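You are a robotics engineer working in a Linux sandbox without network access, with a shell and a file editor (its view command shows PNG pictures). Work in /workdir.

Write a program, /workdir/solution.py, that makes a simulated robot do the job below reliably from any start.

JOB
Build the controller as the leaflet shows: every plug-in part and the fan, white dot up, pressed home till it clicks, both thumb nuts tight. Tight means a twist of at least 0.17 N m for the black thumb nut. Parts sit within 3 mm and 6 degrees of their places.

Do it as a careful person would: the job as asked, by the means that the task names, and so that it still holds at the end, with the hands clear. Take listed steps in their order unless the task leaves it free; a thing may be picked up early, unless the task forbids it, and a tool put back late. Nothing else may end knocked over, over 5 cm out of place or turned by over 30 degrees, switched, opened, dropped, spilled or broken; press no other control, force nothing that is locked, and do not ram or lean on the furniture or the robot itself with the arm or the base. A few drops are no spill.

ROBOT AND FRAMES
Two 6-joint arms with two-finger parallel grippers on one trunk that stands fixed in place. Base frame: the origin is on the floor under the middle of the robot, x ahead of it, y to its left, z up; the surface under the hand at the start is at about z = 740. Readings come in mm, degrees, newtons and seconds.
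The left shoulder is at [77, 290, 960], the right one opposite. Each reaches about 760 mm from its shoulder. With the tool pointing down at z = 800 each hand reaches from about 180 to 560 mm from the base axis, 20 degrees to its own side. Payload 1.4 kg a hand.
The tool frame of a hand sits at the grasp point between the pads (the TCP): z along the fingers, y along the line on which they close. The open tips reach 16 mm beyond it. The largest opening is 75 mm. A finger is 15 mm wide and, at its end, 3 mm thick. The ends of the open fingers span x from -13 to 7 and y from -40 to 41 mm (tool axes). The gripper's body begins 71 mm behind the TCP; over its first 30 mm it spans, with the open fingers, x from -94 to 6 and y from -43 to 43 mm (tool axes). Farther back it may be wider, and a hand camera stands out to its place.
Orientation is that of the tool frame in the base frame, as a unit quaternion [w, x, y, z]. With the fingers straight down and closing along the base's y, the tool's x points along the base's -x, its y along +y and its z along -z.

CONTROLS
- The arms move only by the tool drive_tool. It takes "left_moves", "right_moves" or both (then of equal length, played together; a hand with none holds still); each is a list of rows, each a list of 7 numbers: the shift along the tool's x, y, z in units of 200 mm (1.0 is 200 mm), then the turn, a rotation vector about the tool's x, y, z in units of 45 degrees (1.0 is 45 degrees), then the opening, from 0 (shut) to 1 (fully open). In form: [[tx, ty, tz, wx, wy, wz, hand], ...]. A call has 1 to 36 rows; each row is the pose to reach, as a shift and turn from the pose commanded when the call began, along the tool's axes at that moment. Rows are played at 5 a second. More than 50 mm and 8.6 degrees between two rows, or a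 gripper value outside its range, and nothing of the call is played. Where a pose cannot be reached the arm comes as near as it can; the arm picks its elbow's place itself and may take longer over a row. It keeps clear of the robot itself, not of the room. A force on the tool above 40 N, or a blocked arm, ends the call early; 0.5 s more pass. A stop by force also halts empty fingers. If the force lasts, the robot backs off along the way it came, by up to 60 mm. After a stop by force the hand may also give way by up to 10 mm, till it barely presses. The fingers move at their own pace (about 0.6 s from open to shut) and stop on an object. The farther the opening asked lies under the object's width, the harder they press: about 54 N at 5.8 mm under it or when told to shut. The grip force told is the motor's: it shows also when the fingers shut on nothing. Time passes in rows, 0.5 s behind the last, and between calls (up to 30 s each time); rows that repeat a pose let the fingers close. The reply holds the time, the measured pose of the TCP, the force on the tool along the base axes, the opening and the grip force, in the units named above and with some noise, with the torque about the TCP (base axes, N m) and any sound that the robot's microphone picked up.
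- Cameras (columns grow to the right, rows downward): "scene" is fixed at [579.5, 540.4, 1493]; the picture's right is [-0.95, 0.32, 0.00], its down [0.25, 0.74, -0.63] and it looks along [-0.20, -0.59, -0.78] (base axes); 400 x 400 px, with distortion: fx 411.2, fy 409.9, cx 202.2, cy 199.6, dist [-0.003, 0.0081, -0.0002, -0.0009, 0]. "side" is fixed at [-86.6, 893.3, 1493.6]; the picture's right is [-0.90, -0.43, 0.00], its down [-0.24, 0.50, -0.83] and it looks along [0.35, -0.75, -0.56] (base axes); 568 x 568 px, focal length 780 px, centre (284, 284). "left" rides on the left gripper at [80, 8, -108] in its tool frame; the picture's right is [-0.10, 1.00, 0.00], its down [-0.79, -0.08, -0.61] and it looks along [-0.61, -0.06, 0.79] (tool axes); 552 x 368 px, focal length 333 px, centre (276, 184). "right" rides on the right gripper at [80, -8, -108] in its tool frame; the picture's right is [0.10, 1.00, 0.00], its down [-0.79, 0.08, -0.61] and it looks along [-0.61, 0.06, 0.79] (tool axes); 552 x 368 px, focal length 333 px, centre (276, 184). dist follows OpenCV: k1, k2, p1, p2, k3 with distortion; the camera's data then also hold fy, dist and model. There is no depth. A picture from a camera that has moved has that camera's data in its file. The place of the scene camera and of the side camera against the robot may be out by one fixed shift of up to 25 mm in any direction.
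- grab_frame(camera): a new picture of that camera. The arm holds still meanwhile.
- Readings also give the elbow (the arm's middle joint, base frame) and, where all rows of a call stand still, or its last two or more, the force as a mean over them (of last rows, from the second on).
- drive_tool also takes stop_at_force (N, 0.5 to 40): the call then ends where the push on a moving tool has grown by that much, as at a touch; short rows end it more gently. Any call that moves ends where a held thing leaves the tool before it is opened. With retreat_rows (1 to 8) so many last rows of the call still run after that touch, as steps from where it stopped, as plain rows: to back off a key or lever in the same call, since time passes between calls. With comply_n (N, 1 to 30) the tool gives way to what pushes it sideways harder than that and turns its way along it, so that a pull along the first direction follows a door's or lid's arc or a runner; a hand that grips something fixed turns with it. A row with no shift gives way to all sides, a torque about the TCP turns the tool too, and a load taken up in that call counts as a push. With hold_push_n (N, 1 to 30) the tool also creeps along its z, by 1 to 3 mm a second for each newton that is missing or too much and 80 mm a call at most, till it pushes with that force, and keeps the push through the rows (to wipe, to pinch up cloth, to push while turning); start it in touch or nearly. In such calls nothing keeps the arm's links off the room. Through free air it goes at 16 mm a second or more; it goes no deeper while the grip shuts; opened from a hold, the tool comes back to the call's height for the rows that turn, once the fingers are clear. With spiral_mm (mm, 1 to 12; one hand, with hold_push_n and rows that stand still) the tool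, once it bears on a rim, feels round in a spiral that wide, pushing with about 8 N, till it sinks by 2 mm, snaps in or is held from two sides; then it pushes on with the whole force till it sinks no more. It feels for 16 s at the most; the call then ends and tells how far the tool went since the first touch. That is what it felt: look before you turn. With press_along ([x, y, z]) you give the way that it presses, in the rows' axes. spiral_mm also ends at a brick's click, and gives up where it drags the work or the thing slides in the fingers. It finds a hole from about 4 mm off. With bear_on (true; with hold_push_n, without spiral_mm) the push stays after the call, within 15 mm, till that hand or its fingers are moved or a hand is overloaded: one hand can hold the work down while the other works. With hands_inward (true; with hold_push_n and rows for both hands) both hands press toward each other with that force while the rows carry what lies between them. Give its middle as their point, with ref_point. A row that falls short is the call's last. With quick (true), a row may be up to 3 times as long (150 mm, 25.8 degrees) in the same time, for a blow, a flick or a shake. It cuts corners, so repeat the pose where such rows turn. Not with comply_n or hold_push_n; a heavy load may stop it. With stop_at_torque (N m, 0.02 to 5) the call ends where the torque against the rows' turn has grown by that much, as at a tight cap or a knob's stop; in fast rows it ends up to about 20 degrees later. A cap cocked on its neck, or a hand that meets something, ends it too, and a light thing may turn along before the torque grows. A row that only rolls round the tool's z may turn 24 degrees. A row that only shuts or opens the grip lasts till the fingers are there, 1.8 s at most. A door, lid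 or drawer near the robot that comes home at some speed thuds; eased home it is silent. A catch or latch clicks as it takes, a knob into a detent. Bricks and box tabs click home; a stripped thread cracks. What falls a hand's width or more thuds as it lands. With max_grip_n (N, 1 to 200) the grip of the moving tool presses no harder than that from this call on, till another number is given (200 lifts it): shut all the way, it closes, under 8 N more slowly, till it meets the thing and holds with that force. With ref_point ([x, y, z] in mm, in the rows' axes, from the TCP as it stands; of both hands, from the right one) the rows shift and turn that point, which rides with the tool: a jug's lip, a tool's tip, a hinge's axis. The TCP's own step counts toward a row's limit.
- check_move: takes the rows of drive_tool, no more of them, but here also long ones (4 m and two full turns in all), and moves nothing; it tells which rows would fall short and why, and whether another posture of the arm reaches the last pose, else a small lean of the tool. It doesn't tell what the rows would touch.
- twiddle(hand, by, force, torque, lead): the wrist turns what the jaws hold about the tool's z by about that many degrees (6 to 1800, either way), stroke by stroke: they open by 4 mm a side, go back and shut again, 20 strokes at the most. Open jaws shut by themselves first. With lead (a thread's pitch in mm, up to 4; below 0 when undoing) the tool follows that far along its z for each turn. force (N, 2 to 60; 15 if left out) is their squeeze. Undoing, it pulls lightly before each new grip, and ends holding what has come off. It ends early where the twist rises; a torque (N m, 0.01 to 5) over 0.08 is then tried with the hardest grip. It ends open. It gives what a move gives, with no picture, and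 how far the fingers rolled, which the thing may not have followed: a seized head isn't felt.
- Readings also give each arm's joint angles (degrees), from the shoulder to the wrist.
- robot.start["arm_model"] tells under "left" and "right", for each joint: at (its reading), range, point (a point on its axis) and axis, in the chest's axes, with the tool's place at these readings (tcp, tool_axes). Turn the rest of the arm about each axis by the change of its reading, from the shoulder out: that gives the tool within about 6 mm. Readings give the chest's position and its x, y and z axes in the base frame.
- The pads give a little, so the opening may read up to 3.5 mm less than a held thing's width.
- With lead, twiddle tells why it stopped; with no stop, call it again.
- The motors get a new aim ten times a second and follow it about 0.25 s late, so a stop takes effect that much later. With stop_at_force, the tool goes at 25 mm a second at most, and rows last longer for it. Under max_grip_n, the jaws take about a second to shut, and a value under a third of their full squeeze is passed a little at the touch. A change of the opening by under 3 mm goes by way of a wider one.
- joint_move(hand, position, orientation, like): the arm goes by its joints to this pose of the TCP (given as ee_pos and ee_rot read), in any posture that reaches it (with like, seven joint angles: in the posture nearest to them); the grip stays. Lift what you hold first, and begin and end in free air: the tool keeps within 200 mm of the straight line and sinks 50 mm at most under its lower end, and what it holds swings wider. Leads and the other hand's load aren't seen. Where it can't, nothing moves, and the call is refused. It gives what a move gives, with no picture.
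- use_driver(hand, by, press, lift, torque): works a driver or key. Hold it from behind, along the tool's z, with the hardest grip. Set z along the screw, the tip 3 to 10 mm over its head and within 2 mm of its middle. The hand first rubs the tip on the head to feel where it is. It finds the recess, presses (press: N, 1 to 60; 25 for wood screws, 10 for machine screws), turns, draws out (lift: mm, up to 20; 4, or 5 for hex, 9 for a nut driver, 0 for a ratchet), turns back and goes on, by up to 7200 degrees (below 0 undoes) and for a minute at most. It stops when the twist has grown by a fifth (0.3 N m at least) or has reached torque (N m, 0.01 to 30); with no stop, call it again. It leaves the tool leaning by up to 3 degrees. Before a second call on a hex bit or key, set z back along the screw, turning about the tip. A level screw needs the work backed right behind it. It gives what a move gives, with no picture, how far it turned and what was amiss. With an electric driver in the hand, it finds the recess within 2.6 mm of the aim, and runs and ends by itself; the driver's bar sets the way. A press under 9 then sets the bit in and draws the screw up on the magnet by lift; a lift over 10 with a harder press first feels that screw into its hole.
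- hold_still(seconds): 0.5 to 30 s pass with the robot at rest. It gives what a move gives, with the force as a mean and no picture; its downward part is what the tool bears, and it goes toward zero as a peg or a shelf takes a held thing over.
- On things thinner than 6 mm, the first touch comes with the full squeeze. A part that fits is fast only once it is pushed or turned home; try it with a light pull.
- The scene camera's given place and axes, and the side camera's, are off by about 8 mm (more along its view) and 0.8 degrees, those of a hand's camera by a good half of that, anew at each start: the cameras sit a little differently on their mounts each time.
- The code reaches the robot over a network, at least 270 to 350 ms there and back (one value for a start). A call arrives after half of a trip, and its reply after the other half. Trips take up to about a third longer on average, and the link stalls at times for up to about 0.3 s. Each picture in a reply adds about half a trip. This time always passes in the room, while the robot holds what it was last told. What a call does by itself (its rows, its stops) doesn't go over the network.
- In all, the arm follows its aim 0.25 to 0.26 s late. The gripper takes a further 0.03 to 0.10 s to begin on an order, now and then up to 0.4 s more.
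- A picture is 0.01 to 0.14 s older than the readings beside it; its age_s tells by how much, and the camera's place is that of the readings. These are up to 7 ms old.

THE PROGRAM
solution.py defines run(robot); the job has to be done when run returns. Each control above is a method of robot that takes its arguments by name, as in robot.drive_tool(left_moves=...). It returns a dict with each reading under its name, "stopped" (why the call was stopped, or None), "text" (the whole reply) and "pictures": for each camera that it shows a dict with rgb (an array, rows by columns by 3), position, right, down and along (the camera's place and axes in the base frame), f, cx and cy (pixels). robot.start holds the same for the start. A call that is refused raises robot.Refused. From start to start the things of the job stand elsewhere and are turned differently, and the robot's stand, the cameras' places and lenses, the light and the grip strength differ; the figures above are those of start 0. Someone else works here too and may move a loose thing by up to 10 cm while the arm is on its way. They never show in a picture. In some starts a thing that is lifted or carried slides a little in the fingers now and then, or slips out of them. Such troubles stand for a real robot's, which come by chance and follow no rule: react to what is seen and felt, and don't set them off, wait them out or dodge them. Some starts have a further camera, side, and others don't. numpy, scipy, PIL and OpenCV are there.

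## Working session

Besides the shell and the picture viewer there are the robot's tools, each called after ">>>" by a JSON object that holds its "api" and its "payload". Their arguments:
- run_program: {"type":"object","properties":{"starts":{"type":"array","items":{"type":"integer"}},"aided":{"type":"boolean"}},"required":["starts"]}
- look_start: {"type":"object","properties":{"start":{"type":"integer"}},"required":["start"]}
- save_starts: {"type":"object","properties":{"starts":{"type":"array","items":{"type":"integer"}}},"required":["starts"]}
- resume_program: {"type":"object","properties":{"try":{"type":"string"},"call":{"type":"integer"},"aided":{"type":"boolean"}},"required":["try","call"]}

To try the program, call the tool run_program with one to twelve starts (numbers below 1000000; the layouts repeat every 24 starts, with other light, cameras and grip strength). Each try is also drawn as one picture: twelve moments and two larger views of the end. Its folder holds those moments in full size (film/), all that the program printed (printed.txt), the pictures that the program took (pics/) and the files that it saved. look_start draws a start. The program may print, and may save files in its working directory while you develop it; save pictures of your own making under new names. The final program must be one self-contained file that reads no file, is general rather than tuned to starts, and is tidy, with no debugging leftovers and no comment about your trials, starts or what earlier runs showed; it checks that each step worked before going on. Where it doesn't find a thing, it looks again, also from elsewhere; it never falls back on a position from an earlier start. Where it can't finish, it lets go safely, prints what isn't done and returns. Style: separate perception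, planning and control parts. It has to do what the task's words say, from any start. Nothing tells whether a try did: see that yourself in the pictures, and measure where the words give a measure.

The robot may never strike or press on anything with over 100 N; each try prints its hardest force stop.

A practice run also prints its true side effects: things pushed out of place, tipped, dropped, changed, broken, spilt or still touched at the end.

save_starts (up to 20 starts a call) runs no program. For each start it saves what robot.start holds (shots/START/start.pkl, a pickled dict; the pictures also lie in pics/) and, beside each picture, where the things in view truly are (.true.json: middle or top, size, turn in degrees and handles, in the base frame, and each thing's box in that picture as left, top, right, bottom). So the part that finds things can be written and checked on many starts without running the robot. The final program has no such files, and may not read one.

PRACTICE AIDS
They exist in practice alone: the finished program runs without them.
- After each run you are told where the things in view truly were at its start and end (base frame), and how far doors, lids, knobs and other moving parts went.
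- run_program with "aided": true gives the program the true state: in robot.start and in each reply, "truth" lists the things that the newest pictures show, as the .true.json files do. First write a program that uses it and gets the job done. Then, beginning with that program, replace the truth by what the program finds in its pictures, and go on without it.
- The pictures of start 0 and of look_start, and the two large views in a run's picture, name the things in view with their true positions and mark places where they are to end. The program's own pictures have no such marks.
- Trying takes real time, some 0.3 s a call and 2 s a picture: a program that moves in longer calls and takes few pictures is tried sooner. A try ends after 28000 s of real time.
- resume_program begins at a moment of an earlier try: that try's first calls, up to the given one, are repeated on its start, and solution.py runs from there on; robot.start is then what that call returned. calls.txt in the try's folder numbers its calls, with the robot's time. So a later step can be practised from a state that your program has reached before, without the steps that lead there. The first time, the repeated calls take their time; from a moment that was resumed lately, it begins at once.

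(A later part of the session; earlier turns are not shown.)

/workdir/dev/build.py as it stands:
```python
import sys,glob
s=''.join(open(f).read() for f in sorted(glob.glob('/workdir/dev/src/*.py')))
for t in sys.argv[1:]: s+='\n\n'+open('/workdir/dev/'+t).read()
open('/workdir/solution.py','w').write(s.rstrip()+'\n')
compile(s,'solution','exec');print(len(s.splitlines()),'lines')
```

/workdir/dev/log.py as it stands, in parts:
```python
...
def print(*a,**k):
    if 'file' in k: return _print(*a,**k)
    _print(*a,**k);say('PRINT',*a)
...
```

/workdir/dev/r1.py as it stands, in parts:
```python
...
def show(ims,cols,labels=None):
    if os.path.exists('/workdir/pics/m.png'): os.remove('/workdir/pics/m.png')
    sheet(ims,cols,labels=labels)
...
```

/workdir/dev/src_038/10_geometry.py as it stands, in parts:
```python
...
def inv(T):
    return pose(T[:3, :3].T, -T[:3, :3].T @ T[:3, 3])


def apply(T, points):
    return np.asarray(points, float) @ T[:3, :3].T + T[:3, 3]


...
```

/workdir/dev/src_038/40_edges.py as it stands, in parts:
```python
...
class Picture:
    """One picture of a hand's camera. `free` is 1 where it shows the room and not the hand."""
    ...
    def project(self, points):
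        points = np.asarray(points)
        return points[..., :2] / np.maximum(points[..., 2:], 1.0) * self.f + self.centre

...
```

>>> {"api": "resume_program", "payload": {"try": "038_start144", "call": 43}}

```text
start 144: the program ran to its end; ended at 183 s after 55 calls; force stops 0; side effects: none; picture: runs/040_start144/film.png
truly, at the start (base frame, mm): grey controller base middle [411.0, -73.0, 788.0], turned -90.0 degrees; green main board middle [551.0, -105.0, 768.0], turned -90.0 degrees; white spacer middle [350.0, 204.0, 771.0], turned 10.0 degrees; white spacer middle [318.0, -196.0, 762.0], turned 159.0 degrees; grey fan bridge middle [377.0, -309.0, 761.0], turned -90.0 degrees; processor module middle [325.0, 287.0, 749.0], turned -14.0 degrees; purple driver module middle [522.0, 210.0, 759.0], turned 82.0 degrees; purple driver module middle [607.0, 195.0, 759.0], turned 104.0 degrees; purple driver module middle [473.0, 159.0, 759.0], turned 160.0 degrees; yellow relay middle [358.0, 67.0, 760.0], turned -130.0 degrees; red fuse middle [375.0, 136.0, 759.0], turned -20.0 degrees; orange terminal middle [304.0, -67.0, 751.0], turned -30.0 degrees; orange terminal middle [439.0, 202.0, 760.0], turned 117.0 degrees; black thumb nut middle [573.0, -259.0, 756.0], turned -153.0 degrees; black thumb nut middle [583.0, -364.0, 756.0], turned 148.0 degrees; black fan middle [448.0, -271.0, 759.0], turned 37.0 degrees
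truly, at the end (base frame, mm): grey controller base middle [412.0, -73.0, 788.0], turned -90.0 degrees; green main board middle [412.0, -72.0, 776.0], turned -90.0 degrees; white spacer middle [350.0, 204.0, 771.0], turned 10.0 degrees; white spacer middle [318.0, -196.0, 762.0], turned 159.0 degrees; grey fan bridge middle [377.0, -309.0, 761.0], turned -90.0 degrees; processor module middle [325.0, 287.0, 749.0], turned -14.0 degrees; purple driver module middle [522.0, 210.0, 759.0], turned 82.0 degrees; purple driver module middle [607.0, 195.0, 759.0], turned 104.0 degrees; purple driver module middle [473.0, 159.0, 759.0], turned 160.0 degrees; yellow relay middle [358.0, 67.0, 760.0], turned -130.0 degrees; red fuse middle [375.0, 136.0, 759.0], turned -20.0 degrees; orange terminal middle [304.0, -67.0, 751.0], turned -30.0 degrees; orange terminal middle [439.0, 202.0, 760.0], turned 117.0 degrees; black thumb nut middle [573.0, -259.0, 756.0], turned -153.0 degrees; black thumb nut middle [583.0, -364.0, 756.0], turned 148.0 degrees; black fan middle [448.0, -271.0, 759.0], turned 37.0 degrees
The controller is built.
```

```bash
cd /workdir/dev; cat /workdir/runs/040_start144/log.txt | cut -c1-200; cp -r src src_040; python3 build.py; awk 'length>150' ../solution.py | wc -l; python3 -m pyflakes ../solution.py 2>&1 | head
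```

```text
  SEARCH board
   look#0 c45 r bas72 ter87 rel84 
   look#1 c47 r bri84 bas60 spa94 fan96 nut95 
   look#2 c49 r bas63 hol95 spa94 ter88 
   look#3 c51 r boa85 bas94 ter86 rel83 
  search -> True
== board c51 t99 cpu5
   look#4 c53 r boa85 bas95 ter83 rel84 fus86 
  pick c53 right final=True w26.0 at[ 461. -104.  812.] lean1 q[24. 58. 57. 65. 87. 25.] grasp[10.  -3.1 22. ] open8 risk1.8
   look#5 c55 r boa77 bas81 hol92 nut83 
   close w25.5
   shut w25.5 off [-1.5 -2.1 -0.6] 
   look#6 c68 r *boa73 bas86 hol84 
   look#7 c73 r *boa72 bas89/11 hol85 
    push4 c76 [-1.5  7.8 62.9] y-0.7 F[-1  1  6] Tz-0.16 w25.5  
   look#8 c83 r *boa73 bas86 hol84 
    push4 c86 [ 1.2 -0.9 48.2] y0.2 F[-9 -6 11] Tz0.11 w25.5  
    push4 c87 [ 0.8 -0.8 46.8] y0.7 F[-4  3  6] Tz-0.41 w25.5  
    push4 c88 [ 1.2 -0.6 46.8] y0.6 F[-4  3  7] Tz-0.44 w25.5  
    push4 c89 [-1.7 -2.7 13.7] y0.7 F[-1 -1  0] Tz0.01 w25.5  
    push4 c90 [ 0.3 -0.7  2.4] y-0.2 F[ 0  1 -2] Tz-0.09 w25.5  
    push4 c91 [ 0.4 -0.5  0.2] y0.5 F[-4  0  3] Tz-0.25 w25.5  
    push5 c92 [ 0.1 -0.1  0.3] y0.2 F[-6 -2  4] Tz-0.27 w25.5  
   look#9 c96 r boa90 bas75 hol85 nut91 dri91 
   left at [-0.4  0.6  0.3 -0.1  0.   0.1] True 
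PRINT The controller is built.
END c97 t183 cpu9
2467 lines
0
python3.13: No module named pyflakes
```

>>> {"api": "run_program", "payload": {"starts": [156,157,158,159,160,161,162,163,164,165,166,167]}}

```text
start 156: the program ran to its end; ended at 1573 s after 795 calls; force stops 0; side effects: none; picture: runs/041_start156/film.png
truly, at the start (base frame, mm): grey controller base middle [411.0, -73.0, 788.0], turned -90.0 degrees; green main board middle [551.0, -105.0, 768.0], turned -90.0 degrees; white spacer middle [413.0, 179.0, 771.0], turned -62.0 degrees; white spacer middle [302.0, 150.0, 762.0], turned -157.0 degrees; grey fan bridge middle [377.0, -309.0, 761.0], turned -90.0 degrees; processor module middle [304.0, 266.0, 749.0], turned -171.0 degrees; purple driver module middle [315.0, -24.0, 750.0], turned -158.0 degrees; purple driver module middle [351.0, 193.0, 759.0], turned 71.0 degrees; purple driver module middle [310.0, 127.0, 748.0], turned 174.0 degrees; yellow relay middle [582.0, 206.0, 760.0], turned 43.0 degrees; red fuse middle [631.0, 197.0, 750.0], turned -107.0 degrees; orange terminal middle [275.0, -140.0, 751.0], turned 29.0 degrees; orange terminal middle [425.0, 145.0, 760.0], turned 12.0 degrees; black thumb nut middle [285.0, -223.0, 747.0], turned -38.0 degrees; black thumb nut middle [440.0, -257.0, 756.0], turned 61.0 degrees; black fan middle [464.0, -314.0, 759.0], turned 123.0 degrees
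truly, at the end (base frame, mm): grey controller base middle [411.0, -72.0, 788.0], turned -92.0 degrees; green main board middle [411.0, -72.0, 776.0], turned -92.0 degrees; white spacer middle [420.0, 19.0, 789.0], turned -63.0 degrees; white spacer middle [413.0, -165.0, 789.0], turned -128.0 degrees; grey fan bridge middle [417.0, -72.0, 816.0], turned -92.0 degrees; processor module middle [446.0, -29.0, 777.0], turned -92.0 degrees; purple driver module middle [380.0, -41.0, 778.0], turned 88.0 degrees; purple driver module middle [381.0, -5.0, 778.0], turned -91.0 degrees; purple driver module middle [379.0, -77.0, 778.0], turned -92.0 degrees; yellow relay middle [445.0, -125.0, 779.0], turned 88.0 degrees; red fuse middle [411.0, -126.0, 778.0], turned -92.0 degrees; orange terminal middle [372.0, -151.0, 779.0], turned 88.0 degrees; orange terminal middle [373.0, -115.0, 779.0], turned 88.0 degrees; black thumb nut middle [414.0, -164.0, 822.0], turned -117.0 degrees; black thumb nut middle [420.0, 19.0, 822.0], turned 152.0 degrees; black fan middle [417.0, -72.0, 825.0], turned 178.0 degrees
The controller is built.

start 157: the program ran to its end; ended at 1147 s after 576 calls; force stops 0; side effects: none; picture: runs/041_start157/film.png
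truly, at the start (base frame, mm): grey controller base middle [361.0, -73.0, 788.0], turned -90.0 degrees; green main board middle [501.0, -105.0, 768.0], turned -90.0 degrees; white spacer middle [270.0, 240.0, 762.0], turned 67.0 degrees; white spacer middle [366.0, 191.0, 771.0], turned 27.0 degrees; grey fan bridge middle [327.0, -309.0, 761.0], turned -90.0 degrees; processor module middle [300.0, 122.0, 758.0], turned -17.0 degrees; purple driver module middle [369.0, 90.0, 759.0], turned 178.0 degrees; purple driver module middle [236.0, 89.0, 750.0], turned -73.0 degrees; purple driver module middle [560.0, 210.0, 759.0], turned -63.0 degrees; yellow relay middle [459.0, 153.0, 760.0], turned 63.0 degrees; red fuse middle [556.0, 168.0, 759.0], turned -58.0 degrees; orange terminal middle [305.0, 260.0, 751.0], turned -66.0 degrees; orange terminal middle [256.0, -44.0, 751.0], turned 84.0 degrees; black thumb nut middle [461.0, -363.0, 756.0], turned 57.0 degrees; black thumb nut middle [416.0, -233.0, 756.0], turned 86.0 degrees; black fan middle [240.0, -213.0, 750.0], turned -148.0 degrees
truly, at the end (base frame, mm): grey controller base middle [361.0, -73.0, 788.0], turned -90.0 degrees; green main board middle [361.0, -73.0, 776.0], turned -90.0 degrees; white spacer middle [367.0, 19.0, 789.0], turned 141.0 degrees; white spacer middle [367.0, -166.0, 789.0], turned -93.0 degrees; grey fan bridge middle [367.0, -73.0, 816.0], turned 90.0 degrees; processor module middle [395.0, -30.0, 777.0], turned -90.0 degrees; purple driver module middle [328.0, -43.0, 778.0], turned 90.0 degrees; purple driver module middle [329.0, -7.0, 778.0], turned -90.0 degrees; purple driver module middle [329.0, -79.0, 778.0], turned -89.0 degrees; yellow relay middle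 [396.0, -126.0, 779.0], turned -90.0 degrees; red fuse middle [362.0, -128.0, 778.0], turned -90.0 degrees; orange terminal middle [324.0, -153.0, 779.0], turned -90.0 degrees; orange terminal middle [324.0, -117.0, 779.0], turned 90.0 degrees; black thumb nut middle [367.0, 19.0, 822.0], turned -114.0 degrees; black thumb nut middle [367.0, -165.0, 822.0], turned 151.0 degrees; black fan middle [367.0, -73.0, 825.0], turned 0.0 degrees
The controller is built.

start 158: the program ran to its end; ended at 2077 s after 1009 calls; force stops 0; side effects: none; picture: runs/041_start158/film.png
truly, at the start (base frame, mm): grey controller base middle [411.0, -73.0, 788.0], turned -90.0 degrees; green main board middle [551.0, -105.0, 768.0], turned -90.0 degrees; white spacer middle [341.0, 102.0, 771.0], turned -168.0 degrees; white spacer middle [423.0, 77.0, 771.0], turned 88.0 degrees; grey fan bridge middle [377.0, -309.0, 761.0], turned -90.0 degrees; processor module middle [602.0, 190.0, 758.0], turned -72.0 degrees; purple driver module middle [386.0, 192.0, 759.0], turned 90.0 degrees; purple driver module middle [285.0, -81.0, 750.0], turned -170.0 degrees; purple driver module middle [317.0, 275.0, 750.0], turned -155.0 degrees; yellow relay middle [655.0, 195.0, 751.0], turned 143.0 degrees; red fuse middle [275.0, 221.0, 750.0], turned 10.0 degrees; orange terminal middle [413.0, 114.0, 760.0], turned 85.0 degrees; orange terminal middle [488.0, 139.0, 760.0], turned -93.0 degrees; black thumb nut middle [511.0, -250.0, 756.0], turned 87.0 degrees; black thumb nut middle [461.0, -225.0, 756.0], turned 158.0 degrees; black fan middle [291.0, -256.0, 750.0], turned 84.0 degrees
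truly, at the end (base frame, mm): grey controller base middle [413.0, -74.0, 788.0], turned -90.0 degrees; green main board middle [413.0, -73.0, 776.0], turned -90.0 degrees; white spacer middle [418.0, 18.0, 789.0], turned 85.0 degrees; white spacer middle [419.0, -165.0, 789.0], turned 131.0 degrees; grey fan bridge middle [419.0, -74.0, 816.0], turned -90.0 degrees; processor module middle [447.0, -30.0, 777.0], turned -90.0 degrees; purple driver module middle [382.0, -7.0, 778.0], turned 90.0 degrees; purple driver module middle [381.0, -43.0, 778.0], turned -90.0 degrees; purple driver module middle [382.0, -79.0, 778.0], turned 91.0 degrees; yellow relay middle [449.0, -126.0, 780.0], turned 90.0 degrees; red fuse middle [415.0, -128.0, 778.0], turned 90.0 degrees; orange terminal middle [377.0, -154.0, 779.0], turned 90.0 degrees; orange terminal middle [377.0, -118.0, 779.0], turned -90.0 degrees; black thumb nut middle [419.0, -166.0, 822.0], turned 88.0 degrees; black thumb nut middle [419.0, 18.0, 822.0], turned -41.0 degrees; black fan middle [419.0, -74.0, 825.0], turned -180.0 degrees
Trying again: the fuse did not click home.
The controller is built.

start 159: the program ran to its end; ended at 1428 s after 678 calls; force stops 0; side effects: none; picture: runs/041_start159/film.png
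truly, at the start (base frame, mm): grey controller base middle [361.0, -73.0, 788.0], turned -90.0 degrees; green main board middle [501.0, -105.0, 768.0], turned -90.0 degrees; white spacer middle [266.0, -4.0, 762.0], turned 72.0 degrees; white spacer middle [542.0, 210.0, 771.0], turned -151.0 degrees; grey fan bridge middle [327.0, -309.0, 761.0], turned -90.0 degrees; processor module middle [614.0, 230.0, 749.0], turned 82.0 degrees; purple driver module middle [214.0, 91.0, 750.0], turned -138.0 degrees; purple driver module middle [269.0, 69.0, 750.0], turned -4.0 degrees; purple driver module middle [545.0, 163.0, 759.0], turned 25.0 degrees; yellow relay middle [330.0, 153.0, 760.0], turned -180.0 degrees; red fuse middle [364.0, 159.0, 759.0], turned -89.0 degrees; orange terminal middle [309.0, 189.0, 760.0], turned -29.0 degrees; orange terminal middle [331.0, 291.0, 751.0], turned 100.0 degrees; black thumb nut middle [396.0, -292.0, 756.0], turned 77.0 degrees; black thumb nut middle [414.0, -240.0, 756.0], turned 118.0 degrees; black fan middle [249.0, -262.0, 750.0], turned 126.0 degrees
truly, at the end (base frame, mm): grey controller base middle [362.0, -74.0, 788.0], turned -90.0 degrees; green main board middle [362.0, -73.0, 776.0], turned -89.0 degrees; white spacer middle [368.0, -166.0, 789.0], turned 121.0 degrees; white spacer middle [367.0, 18.0, 789.0], turned 148.0 degrees; grey fan bridge middle [368.0, -74.0, 816.0], turned 90.0 degrees; processor module middle [395.0, -29.0, 777.0], turned -89.0 degrees; purple driver module middle [330.0, -80.0, 778.0], turned -89.0 degrees; purple driver module middle [329.0, -8.0, 778.0], turned -89.0 degrees; purple driver module middle [330.0, -43.0, 778.0], turned -89.0 degrees; yellow relay middle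 [398.0, -125.0, 779.0], turned 91.0 degrees; red fuse middle [364.0, -127.0, 778.0], turned -89.0 degrees; orange terminal middle [326.0, -118.0, 779.0], turned -89.0 degrees; orange terminal middle [326.0, -154.0, 779.0], turned 91.0 degrees; black thumb nut middle [367.0, 18.0, 822.0], turned -172.0 degrees; black thumb nut middle [369.0, -166.0, 822.0], turned -172.0 degrees; black fan middle [368.0, -74.0, 825.0], turned -90.0 degrees
The controller is built.

start 160: the program ran to its end; ended at 1384 s after 736 calls; force stops 0; side effects: none; picture: runs/041_start160/film.png
truly, at the start (base frame, mm): grey controller base middle [411.0, -73.0, 788.0], turned -90.0 degrees; green main board middle [551.0, -105.0, 768.0], turned -90.0 degrees; white spacer middle [272.0, 130.0, 762.0], turned -65.0 degrees; white spacer middle [317.0, 68.0, 762.0], turned -105.0 degrees; grey fan bridge middle [377.0, -309.0, 761.0], turned -90.0 degrees; processor module middle [692.0, 187.0, 749.0], turned -44.0 degrees; purple driver module middle [370.0, 205.0, 759.0], turned -173.0 degrees; purple driver module middle [290.0, 186.0, 750.0], turned 88.0 degrees; purple driver module middle [420.0, 174.0, 759.0], turned -163.0 degrees; yellow relay middle [471.0, -205.0, 760.0], turned 95.0 degrees; red fuse middle [421.0, 245.0, 750.0], turned 67.0 degrees; orange terminal middle [336.0, 186.0, 760.0], turned -60.0 degrees; orange terminal middle [265.0, 74.0, 751.0], turned -29.0 degrees; black thumb nut middle [301.0, -127.0, 747.0], turned 149.0 degrees; black thumb nut middle [461.0, -362.0, 756.0], turned -113.0 degrees; black fan middle [291.0, -208.0, 750.0], turned 50.0 degrees
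truly, at the end (base frame, mm): grey controller base middle [412.0, -73.0, 788.0], turned -90.0 degrees; green main board middle [411.0, -73.0, 776.0], turned -90.0 degrees; white spacer middle [417.0, 19.0, 789.0], turned -96.0 degrees; white spacer middle [417.0, -166.0, 789.0], turned 13.0 degrees; grey fan bridge middle [418.0, -73.0, 816.0], turned 90.0 degrees; processor module middle [445.0, -29.0, 777.0], turned -90.0 degrees; purple driver module middle [379.0, -79.0, 778.0], turned 90.0 degrees; purple driver module middle [379.0, -7.0, 778.0], turned 90.0 degrees; purple driver module middle [379.0, -43.0, 778.0], turned -90.0 degrees; yellow relay middle [447.0, -125.0, 779.0], turned 91.0 degrees; red fuse middle [413.0, -127.0, 778.0], turned -90.0 degrees; orange terminal middle [375.0, -117.0, 779.0], turned -90.0 degrees; orange terminal middle [375.0, -153.0, 779.0], turned -90.0 degrees; black thumb nut middle [418.0, -165.0, 822.0], turned 165.0 degrees; black thumb nut middle [417.0, 19.0, 822.0], turned 57.0 degrees; black fan middle [418.0, -73.0, 825.0], turned 90.0 degrees
Trying again: the driver is no longer there.
The controller is built.

start 161: the program ran to its end; ended at 1498 s after 705 calls; force stops 0; side effects: none; picture: runs/041_start161/film.png
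truly, at the start (base frame, mm): grey controller base middle [411.0, -123.0, 788.0], turned -90.0 degrees; green main board middle [551.0, -155.0, 768.0], turned -90.0 degrees; white spacer middle [341.0, 76.0, 771.0], turned 58.0 degrees; white spacer middle [536.0, 161.0, 771.0], turned -5.0 degrees; grey fan bridge middle [377.0, -359.0, 761.0], turned -90.0 degrees; processor module middle [570.0, 100.0, 758.0], turned -90.0 degrees; purple driver module middle [400.0, 217.0, 750.0], turned -105.0 degrees; purple driver module middle [419.0, 122.0, 759.0], turned -48.0 degrees; purple driver module middle [268.0, -99.0, 750.0], turned -165.0 degrees; yellow relay middle [388.0, 27.0, 760.0], turned -38.0 degrees; red fuse middle [299.0, 69.0, 750.0], turned 140.0 degrees; orange terminal middle [420.0, 80.0, 760.0], turned -120.0 degrees; orange terminal middle [336.0, 144.0, 760.0], turned 60.0 degrees; black thumb nut middle [282.0, -234.0, 747.0], turned -68.0 degrees; black thumb nut middle [485.0, -293.0, 756.0], turned 108.0 degrees; black fan middle [459.0, -378.0, 759.0], turned 19.0 degrees
truly, at the end (base frame, mm): grey controller base middle [411.0, -123.0, 788.0], turned -90.0 degrees; green main board middle [411.0, -124.0, 776.0], turned -90.0 degrees; white spacer middle [417.0, -31.0, 789.0], turned 121.0 degrees; white spacer middle [417.0, -216.0, 789.0], turned 9.0 degrees; grey fan bridge middle [418.0, -124.0, 816.0], turned 90.0 degrees; processor module middle [446.0, -80.0, 777.0], turned -90.0 degrees; purple driver module middle [379.0, -130.0, 778.0], turned 90.0 degrees; purple driver module middle [379.0, -58.0, 778.0], turned -91.0 degrees; purple driver module middle [379.0, -94.0, 778.0], turned 89.0 degrees; yellow relay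 middle [447.0, -176.0, 780.0], turned -90.0 degrees; red fuse middle [413.0, -178.0, 778.0], turned 90.0 degrees; orange terminal middle [375.0, -167.0, 779.0], turned -90.0 degrees; orange terminal middle [375.0, -203.0, 779.0], turned 90.0 degrees; black thumb nut middle [417.0, -215.0, 822.0], turned -47.0 degrees; black thumb nut middle [417.0, -31.0, 822.0], turned -79.0 degrees; black fan middle [418.0, -124.0, 825.0], turned -180.0 degrees
The controller is built.

start 162: the program ran to its end; ended at 1965 s after 1247 calls; force stops 0; side effects: none; picture: runs/041_start162/film.png
truly, at the start (base frame, mm): grey controller base middle [361.0, -73.0, 788.0], turned -90.0 degrees; green main board middle [501.0, -105.0, 768.0], turned -90.0 degrees; white spacer middle [307.0, 201.0, 771.0], turned -179.0 degrees; white spacer middle [297.0, 83.0, 771.0], turned -162.0 degrees; grey fan bridge middle [327.0, -309.0, 761.0], turned -90.0 degrees; processor module middle [628.0, 199.0, 749.0], turned -95.0 degrees; purple driver module middle [355.0, 70.0, 759.0], turned -144.0 degrees; purple driver module middle [317.0, 151.0, 759.0], turned 136.0 degrees; purple driver module middle [598.0, 51.0, 750.0], turned 5.0 degrees; yellow relay middle [556.0, 175.0, 760.0], turned 5.0 degrees; red fuse middle [209.0, -68.0, 750.0], turned 163.0 degrees; orange terminal middle [501.0, 194.0, 755.0], turned 94.0 degrees; orange terminal middle [473.0, 43.0, 760.0], turned -5.0 degrees; black thumb nut middle [397.0, -220.0, 756.0], turned -97.0 degrees; black thumb nut middle [215.0, -210.0, 747.0], turned 34.0 degrees; black fan middle [418.0, -375.0, 759.0], turned 161.0 degrees
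truly, at the end (base frame, mm): grey controller base middle [361.0, -73.0, 788.0], turned -90.0 degrees; green main board middle [361.0, -73.0, 776.0], turned -90.0 degrees; white spacer middle [307.0, 201.0, 771.0], turned -179.0 degrees; white spacer middle [297.0, 83.0, 771.0], turned -162.0 degrees; grey fan bridge middle [327.0, -309.0, 761.0], turned -90.0 degrees; processor module middle [395.0, -29.0, 777.0], turned -91.0 degrees; purple driver module middle [329.0, -43.0, 778.0], turned 89.0 degrees; purple driver module middle [329.0, -7.0, 778.0], turned 90.0 degrees; purple driver module middle [328.0, -79.0, 778.0], turned -90.0 degrees; yellow relay middle [556.0, 175.0, 760.0], turned 5.0 degrees; red fuse middle [209.0, -68.0, 750.0], turned 163.0 degrees; orange terminal middle [501.0, 194.0, 755.0], turned 94.0 degrees; orange terminal middle [473.0, 43.0, 760.0], turned -5.0 degrees; black thumb nut middle [397.0, -220.0, 756.0], turned -97.0 degrees; black thumb nut middle [215.0, -210.0, 747.0], turned 34.0 degrees; black fan middle [418.0, -375.0, 759.0], turned 161.0 degrees
Trying again: no fuse was found.
Trying again: no fuse was found.
Trying again: no fuse was found.
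Trying again: no fuse was found.
Trying again: no fuse was found.
Trying again: no fuse was found.
Trying again: no fuse was found.
Trying again: no fuse was found.
Trying again: no fuse was found.
Trying again: no fuse was found.
Trying again: no fuse was found.
Trying again: no fuse was found.
Trying again: no fuse was found.
Trying again: no fuse was found.
Stopped: no fuse was found.
Not done: fuse, relay, terminal, terminal, spacer, spacer, bridge, nut, nut, fan

start 163: the program ran to its end; ended at 1351 s after 691 calls; force stops 0; side effects: none; picture: runs/041_start163/film.png
truly, at the start (base frame, mm): grey controller base middle [461.0, -23.0, 788.0], turned -90.0 degrees; green main board middle [601.0, -55.0, 768.0], turned -90.0 degrees; white spacer middle [366.0, 25.0, 762.0], turned 82.0 degrees; white spacer middle [459.0, 207.0, 771.0], turned 39.0 degrees; grey fan bridge middle [427.0, -259.0, 761.0], turned -90.0 degrees; processor module middle [670.0, 245.0, 756.0], turned 1.0 degrees; purple driver module middle [323.0, 109.0, 750.0], turned -177.0 degrees; purple driver module middle [320.0, -10.0, 750.0], turned 146.0 degrees; purple driver module middle [458.0, 154.0, 759.0], turned 7.0 degrees; yellow relay middle [367.0, 100.0, 751.0], turned 162.0 degrees; red fuse middle [386.0, 202.0, 759.0], turned 9.0 degrees; orange terminal middle [580.0, 261.0, 760.0], turned 80.0 degrees; orange terminal middle [363.0, 296.0, 751.0], turned 16.0 degrees; black thumb nut middle [323.0, -116.0, 747.0], turned -168.0 degrees; black thumb nut middle [635.0, -310.0, 756.0], turned 158.0 degrees; black fan middle [501.0, -201.0, 759.0], turned 120.0 degrees
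truly, at the end (base frame, mm): grey controller base middle [463.0, -22.0, 788.0], turned -91.0 degrees; green main board middle [463.0, -22.0, 776.0], turned -91.0 degrees; white spacer middle [470.0, 70.0, 789.0], turned -9.0 degrees; white spacer middle [467.0, -115.0, 789.0], turned -54.0 degrees; grey fan bridge middle [469.0, -22.0, 816.0], turned -91.0 degrees; processor module middle [498.0, 21.0, 777.0], turned -91.0 degrees; purple driver module middle [432.0, 45.0, 778.0], turned 89.0 degrees; purple driver module middle [432.0, 9.0, 778.0], turned 89.0 degrees; purple driver module middle [431.0, -27.0, 778.0], turned -91.0 degrees; yellow relay middle [498.0, -74.0, 779.0], turned 89.0 degrees; red fuse middle [464.0, -76.0, 778.0], turned -91.0 degrees; orange terminal middle [426.0, -65.0, 779.0], turned 88.0 degrees; orange terminal middle [425.0, -101.0, 779.0], turned 89.0 degrees; black thumb nut middle [467.0, -114.0, 822.0], turned -134.0 degrees; black thumb nut middle [470.0, 69.0, 822.0], turned -16.0 degrees; black fan middle [469.0, -22.0, 825.0], turned 90.0 degrees
The controller is built.

start 164: the program ran to its end; ended at 1425 s after 688 calls; force stops 0; side effects: none; picture: runs/041_start164/film.png
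truly, at the start (base frame, mm): grey controller base middle [461.0, -23.0, 788.0], turned -90.0 degrees; green main board middle [601.0, -55.0, 768.0], turned -90.0 degrees; white spacer middle [450.0, 183.0, 771.0], turned 127.0 degrees; white spacer middle [526.0, 173.0, 771.0], turned -176.0 degrees; grey fan bridge middle [427.0, -259.0, 761.0], turned -90.0 degrees; processor module middle [368.0, 175.0, 749.0], turned 96.0 degrees; purple driver module middle [430.0, 284.0, 750.0], turned 48.0 degrees; purple driver module middle [663.0, 234.0, 759.0], turned 149.0 degrees; purple driver module middle [481.0, 131.0, 759.0], turned 62.0 degrees; yellow relay middle [620.0, 125.0, 761.0], turned -90.0 degrees; red fuse middle [360.0, 285.0, 750.0], turned 44.0 degrees; orange terminal middle [437.0, 115.0, 760.0], turned -67.0 degrees; orange terminal middle [533.0, 252.0, 760.0], turned -41.0 degrees; black thumb nut middle [479.0, -176.0, 756.0], turned -4.0 degrees; black thumb nut middle [647.0, -317.0, 756.0], turned -173.0 degrees; black fan middle [513.0, -300.0, 759.0], turned -118.0 degrees
truly, at the end (base frame, mm): grey controller base middle [462.0, -22.0, 788.0], turned -91.0 degrees; green main board middle [462.0, -23.0, 776.0], turned -91.0 degrees; white spacer middle [469.0, 69.0, 789.0], turned 126.0 degrees; white spacer middle [467.0, -115.0, 789.0], turned 93.0 degrees; grey fan bridge middle [469.0, -23.0, 816.0], turned -91.0 degrees; processor module middle [496.0, 20.0, 777.0], turned -91.0 degrees; purple driver module middle [430.0, 7.0, 778.0], turned 89.0 degrees; purple driver module middle [430.0, -29.0, 778.0], turned 88.0 degrees; purple driver module middle [430.0, 43.0, 778.0], turned -91.0 degrees; yellow relay middle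 [497.0, -76.0, 779.0], turned -91.0 degrees; red fuse middle [463.0, -77.0, 778.0], turned -91.0 degrees; orange terminal middle [425.0, -103.0, 779.0], turned -91.0 degrees; orange terminal middle [425.0, -67.0, 779.0], turned -92.0 degrees; black thumb nut middle [467.0, -114.0, 822.0], turned 146.0 degrees; black thumb nut middle [469.0, 69.0, 822.0], turned 87.0 degrees; black fan middle [469.0, -23.0, 825.0], turned -91.0 degrees
The controller is built.

start 165: the program ran to its end; ended at 1361 s after 650 calls; force stops 0; side effects: none; picture: runs/041_start165/film.png
truly, at the start (base frame, mm): grey controller base middle [411.0, -123.0, 788.0], turned -90.0 degrees; green main board middle [551.0, -155.0, 768.0], turned -90.0 degrees; white spacer middle [255.0, -91.0, 762.0], turned -51.0 degrees; white spacer middle [267.0, 46.0, 762.0], turned -18.0 degrees; grey fan bridge middle [377.0, -359.0, 761.0], turned -90.0 degrees; processor module middle [670.0, 120.0, 749.0], turned -31.0 degrees; purple driver module middle [392.0, 206.0, 750.0], turned 67.0 degrees; purple driver module middle [303.0, 65.0, 750.0], turned -78.0 degrees; purple driver module middle [573.0, 150.0, 759.0], turned -40.0 degrees; yellow relay middle [373.0, 88.0, 760.0], turned -40.0 degrees; red fuse middle [280.0, -32.0, 750.0], turned 8.0 degrees; orange terminal middle [346.0, 159.0, 760.0], turned 46.0 degrees; orange terminal middle [458.0, 102.0, 759.0], turned 3.0 degrees; black thumb nut middle [439.0, -315.0, 756.0], turned 11.0 degrees; black thumb nut middle [265.0, -266.0, 747.0], turned -65.0 degrees; black fan middle [457.0, -442.0, 759.0], turned 13.0 degrees
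truly, at the end (base frame, mm): grey controller base middle [411.0, -123.0, 788.0], turned -90.0 degrees; green main board middle [412.0, -124.0, 776.0], turned -90.0 degrees; white spacer middle [418.0, -215.0, 789.0], turned 159.0 degrees; white spacer middle [417.0, -31.0, 789.0], turned -91.0 degrees; grey fan bridge middle [418.0, -124.0, 816.0], turned 90.0 degrees; processor module middle [446.0, -80.0, 777.0], turned -90.0 degrees; purple driver module middle [380.0, -130.0, 778.0], turned -90.0 degrees; purple driver module middle [380.0, -58.0, 778.0], turned -89.0 degrees; purple driver module middle [380.0, -94.0, 778.0], turned -90.0 degrees; yellow relay middle [448.0, -175.0, 779.0], turned -90.0 degrees; red fuse middle [414.0, -178.0, 778.0], turned 90.0 degrees; orange terminal middle [376.0, -167.0, 779.0], turned 90.0 degrees; orange terminal middle [376.0, -204.0, 779.0], turned 90.0 degrees; black thumb nut middle [417.0, -31.0, 822.0], turned 67.0 degrees; black thumb nut middle [418.0, -215.0, 822.0], turned -45.0 degrees; black fan middle [418.0, -124.0, 825.0], turned -180.0 degrees
Trying again: a thing has slipped out of the fingers.
The controller is built.

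start 166: the program ran to its end; ended at 1701 s after 851 calls; force stops 0; side effects: none; picture: runs/041_start166/film.png
truly, at the start (base frame, mm): grey controller base middle [411.0, -123.0, 788.0], turned -90.0 degrees; green main board middle [551.0, -155.0, 768.0], turned -90.0 degrees; white spacer middle [628.0, 100.0, 762.0], turned -121.0 degrees; white spacer middle [483.0, 55.0, 771.0], turned 9.0 degrees; grey fan bridge middle [377.0, -359.0, 761.0], turned -90.0 degrees; processor module middle [423.0, 116.0, 758.0], turned -88.0 degrees; purple driver module middle [315.0, 79.0, 750.0], turned 174.0 degrees; purple driver module middle [285.0, -18.0, 750.0], turned 83.0 degrees; purple driver module middle [361.0, 97.0, 759.0], turned -118.0 degrees; yellow relay middle [372.0, 25.0, 760.0], turned 90.0 degrees; red fuse middle [533.0, -7.0, 759.0], turned -9.0 degrees; orange terminal middle [324.0, 24.0, 751.0], turned -128.0 degrees; orange terminal middle [297.0, -129.0, 751.0], turned -116.0 degrees; black thumb nut middle [467.0, -296.0, 756.0], turned -133.0 degrees; black thumb nut middle [452.0, -439.0, 756.0], turned 51.0 degrees; black fan middle [311.0, -303.0, 755.0], turned 110.0 degrees
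truly, at the end (base frame, mm): grey controller base middle [411.0, -123.0, 788.0], turned -90.0 degrees; green main board middle [411.0, -124.0, 776.0], turned -90.0 degrees; white spacer middle [417.0, -31.0, 789.0], turned -164.0 degrees; white spacer middle [417.0, -216.0, 789.0], turned -49.0 degrees; grey fan bridge middle [417.0, -123.0, 816.0], turned 90.0 degrees; processor module middle [445.0, -80.0, 777.0], turned -90.0 degrees; purple driver module middle [380.0, -57.0, 778.0], turned -90.0 degrees; purple driver module middle [379.0, -129.0, 778.0], turned 90.0 degrees; purple driver module middle [380.0, -94.0, 778.0], turned -90.0 degrees; yellow relay middle [447.0, -176.0, 779.0], turned 90.0 degrees; red fuse middle [413.0, -177.0, 778.0], turned -90.0 degrees; orange terminal middle [375.0, -167.0, 779.0], turned -90.0 degrees; orange terminal middle [375.0, -204.0, 779.0], turned -90.0 degrees; black thumb nut middle [417.0, -215.0, 822.0], turned -122.0 degrees; black thumb nut middle [418.0, -31.0, 822.0], turned -94.0 degrees; black fan middle [417.0, -123.0, 825.0], turned 90.0 degrees
Trying again: the fuse did not click home.
The controller is built.

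start 167: the program ran to its end; ended at 1760 s after 882 calls; force stops 0; side effects: none; picture: runs/041_start167/film.png
truly, at the start (base frame, mm): grey controller base middle [461.0, -23.0, 788.0], turned -90.0 degrees; green main board middle [601.0, -55.0, 768.0], turned -90.0 degrees; white spacer middle [654.0, 239.0, 771.0], turned -135.0 degrees; white spacer middle [526.0, 147.0, 771.0], turned 166.0 degrees; grey fan bridge middle [427.0, -259.0, 761.0], turned -90.0 degrees; processor module middle [380.0, 171.0, 756.0], turned -2.0 degrees; purple driver module middle [435.0, 260.0, 759.0], turned -18.0 degrees; purple driver module middle [321.0, 142.0, 750.0], turned 107.0 degrees; purple driver module middle [537.0, 228.0, 759.0], turned 96.0 degrees; yellow relay middle [311.0, 255.0, 751.0], turned -116.0 degrees; red fuse middle [421.0, 340.0, 750.0], turned 174.0 degrees; orange terminal middle [450.0, 204.0, 760.0], turned -8.0 degrees; orange terminal middle [365.0, 264.0, 751.0], turned 140.0 degrees; black thumb nut middle [335.0, -148.0, 747.0], turned 114.0 degrees; black thumb nut middle [617.0, -306.0, 756.0], turned 96.0 degrees; black fan middle [525.0, -295.0, 759.0], turned 162.0 degrees
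truly, at the end (base frame, mm): grey controller base middle [468.0, -19.0, 788.0], turned -92.0 degrees; green main board middle [469.0, -18.0, 776.0], turned -92.0 degrees; white spacer middle [479.0, 73.0, 789.0], turned -139.0 degrees; white spacer middle [470.0, -111.0, 789.0], turned 145.0 degrees; grey fan bridge middle [475.0, -19.0, 816.0], turned -92.0 degrees; processor module middle [505.0, 24.0, 777.0], turned -92.0 degrees; purple driver module middle [438.0, 13.0, 778.0], turned -92.0 degrees; purple driver module middle [437.0, -23.0, 778.0], turned 88.0 degrees; purple driver module middle [439.0, 49.0, 778.0], turned 88.0 degrees; yellow relay middle [503.0, -71.0, 780.0], turned -92.0 degrees; red fuse middle [469.0, -73.0, 778.0], turned 88.0 degrees; orange terminal middle [430.0, -97.0, 779.0], turned -92.0 degrees; orange terminal middle [431.0, -61.0, 779.0], turned 88.0 degrees; black thumb nut middle [471.0, -111.0, 822.0], turned 129.0 degrees; black thumb nut middle [478.0, 73.0, 822.0], turned -93.0 degrees; black fan middle [475.0, -19.0, 825.0], turned 178.0 degrees
Trying again: a hand was stopped on its way.
The controller is built.
```

```bash
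cd /workdir/dev; cp ../solution.py final_b.py; ls /workdir/runs/041_start162/ /workdir/runs/041_start162/pics | head -30; ls /workdir/runs/041_start162/pics | wc -l; cat /workdir/runs/041_start162/pics/$(ls /workdir/runs/041_start162/pics | grep json | sed -n 8p); cat i7.py | head -40
```

```text
/workdir/runs/041_start162/:
calls.txt
film
film.png
pics
printed.txt
solution.py

/workdir/runs/041_start162/pics:
000_left.json
000_left.png
000_right.json
000_right.png
000_scene.json
000_scene.png
000_side.json
000_side.png
004_left.json
004_left.png
006_left.json
006_left.png
009_left.json
009_left.png
011_left.json
011_left.png
013_left.json
013_left.png
016_left.json
016_left.png
020_right.json
1052
{"position": [372.2, 198.1, 1043.8], "right": [-0.4099, 0.912, 0.0122], "down": [0.618, 0.2678, 0.7392], "along": [0.6709, 0.3105, -0.6734], "f": 333.0, "cx": 276.0, "cy": 184.0, "age_s": 0.088}from v7 import *
import multiprocessing as mp
def glare():
    P=pics('037_start138');k=KINDS['nut']
    for ks in ((114,115),(129,130),(151,152),(171,172),(108,109)):
        W=world_at('037_start138',P[ks[1]]);s=Finder(W).identify([prepared(P[i]) for i in ks],k,np.array([215,-275 if ks[0]>108 else -216,747.]),True)
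        print(ks,s.middle.round(1),'%.2f tilt %.0f'%(s.merit,angle_between(s.pose[:3,2],UP)))
def tour(run):
    P=pics(run);C=pickle.load(open(sorted(glob.glob(f'/workdir/runs/{run}/state*.pkl'),key=lambda s:int(re.search(r'state(\d+)',s)[1]))[0],'rb'))
    W=World();thaw(W,C);known=list(W.things);W.things=[t for t in known if t.kind.large];ps=[]
    for r in P[:12]:
        p=prepared(r);p.camera=W.arms[r['hand']].true_pose(r['joints'])@r['eye'];ps.append(p)
    F=Finder(W);out=[]
    for name in ('fan','nut','processor','driver','fuse','relay','terminal'):
        for s in F.sightings(ps,KINDS[name]):
            true=[t for t in known if t.kind.name==name and np.linalg.norm(t.middle-s.middle)<15]
            out.append((run,name,bool(true),s.merit,s.middle.round()))
        W.things+=[t for t in known if t.kind.name==name]
    return out
if __name__=='__main__':
    glare();t=time.time()
    with mp.Pool(2) as p: R=sum(p.map(tour,[r.split('/')[-1] for r in sorted(glob.glob('/workdir/runs/03[47]_start*'))]),[])
    print('true clear',sum(t and m>=1 for _,_,t,m,_ in R),'true unclear',[(r[-3:],n,round(m,2)) for r,n,t,m,_ in R if t and m<1])
    print('false',[(r[-3:],n,round(m,2)) for r,n,t,m,_ in R if not t and m>0.6],sum(not t and m>.3 for _,_,t,m,_ in R),'time',time.time()-t)
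```

View /workdir/runs/041_start162/film.png

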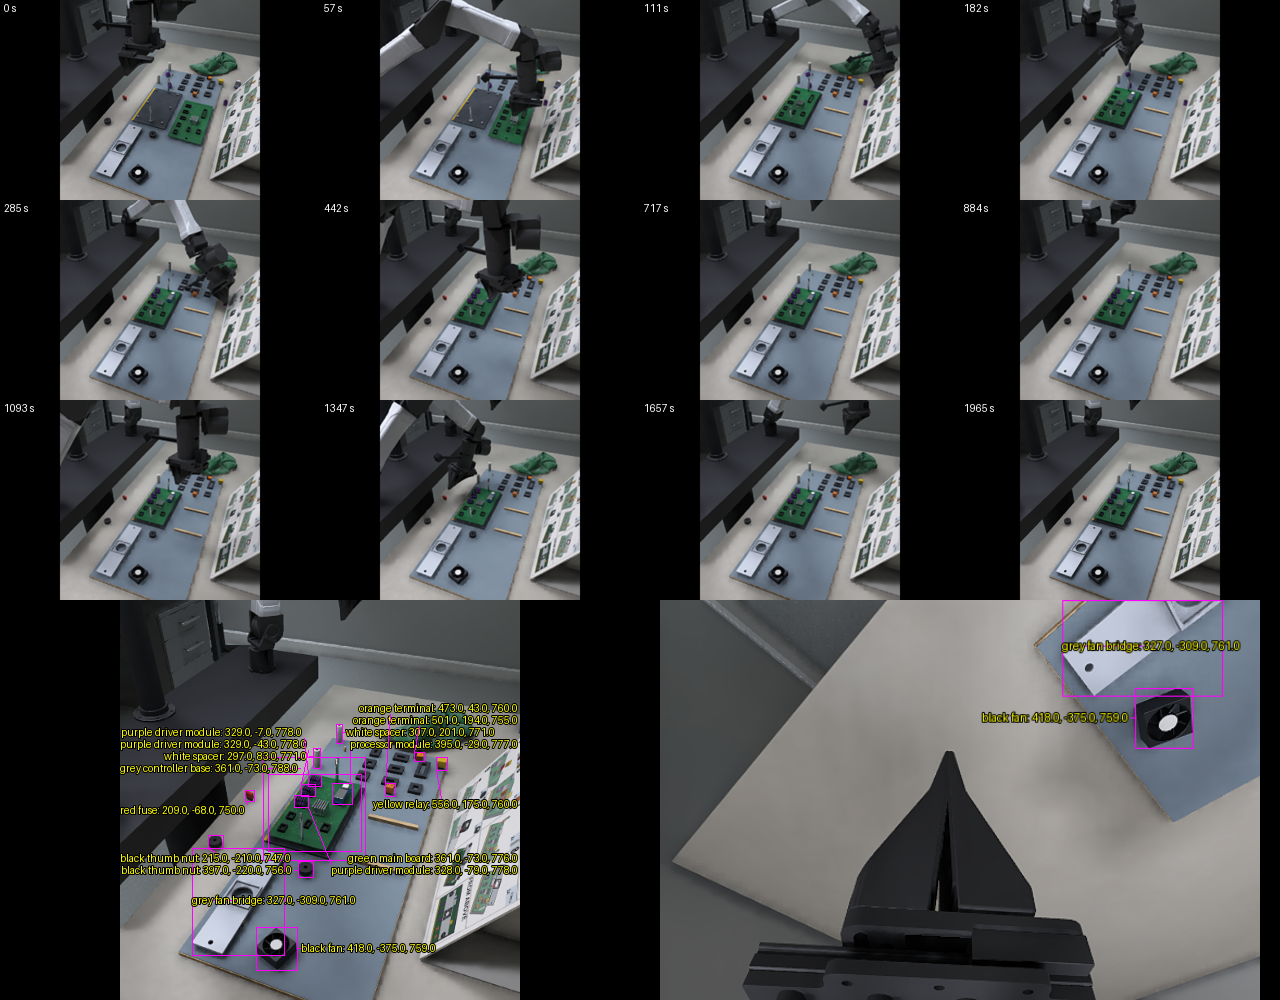

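```bash
cd /workdir/dev; cat > t10.py <<'EOF'
from r1 import *
import json
from PIL import Image
D='/workdir/runs/041_start162/pics/'
c=np.array([209,-68,750.])
def load(f):
    d=json.load(open(f));d['rgb']=np.array(Image.open(f[:-5]+'.png').convert('RGB'));return Picture(d)
fs=sorted([f for f in glob.glob(D+'*.json') if 'left' in f or 'right' in f],key=lambda f:int(os.path.basename(f).split('_')[0]))
if __name__=='__main__':
    ims,labs=[],[]
    for f in fs:
        n=int(os.path.basename(f).split('_')[0])
        if n>60 and not 280<n<460: continue
        p=load(f);X=apply(inv(p.camera),c);u=p.project(X)
        if X[2]>60 and -10<u[0]<560 and -10<u[1]<378:
            im=p.rgb.astype(np.uint8).copy();cv2.circle(im,tuple(int(v) for v in u),30,(255,255,0),1)
            ims.append(cv2.resize(im,None,fx=.66,fy=.66,interpolation=cv2.INTER_AREA));labs.append(os.path.basename(f)[:-5]+' d%.0f'%X[2])
    print(labs);show(ims[:20],4,labels=labs[:20])
EOF
timeout 100 python3 t10.py
```

```text
['020_right d315', '032_right d292', '282_left d289', '286_right d174', '288_right d179', '290_right d174', '292_right d320', '303_right d301', '316_left d289', '320_right d180', '322_right d180', '324_right d175', '339_right d310', '352_left d290', '355_left d348', '358_right d174', '360_right d174', '362_right d174', '365_right d309', '367_right d321', '378_right d302', '391_left d289', '395_right d178', '397_right d174', '399_right d179', '413_right d309', '427_left d289', '429_left d349', '432_right d181', '434_right d179', '436_right d176', '440_right d309', '442_right d321', '452_right d301']
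```

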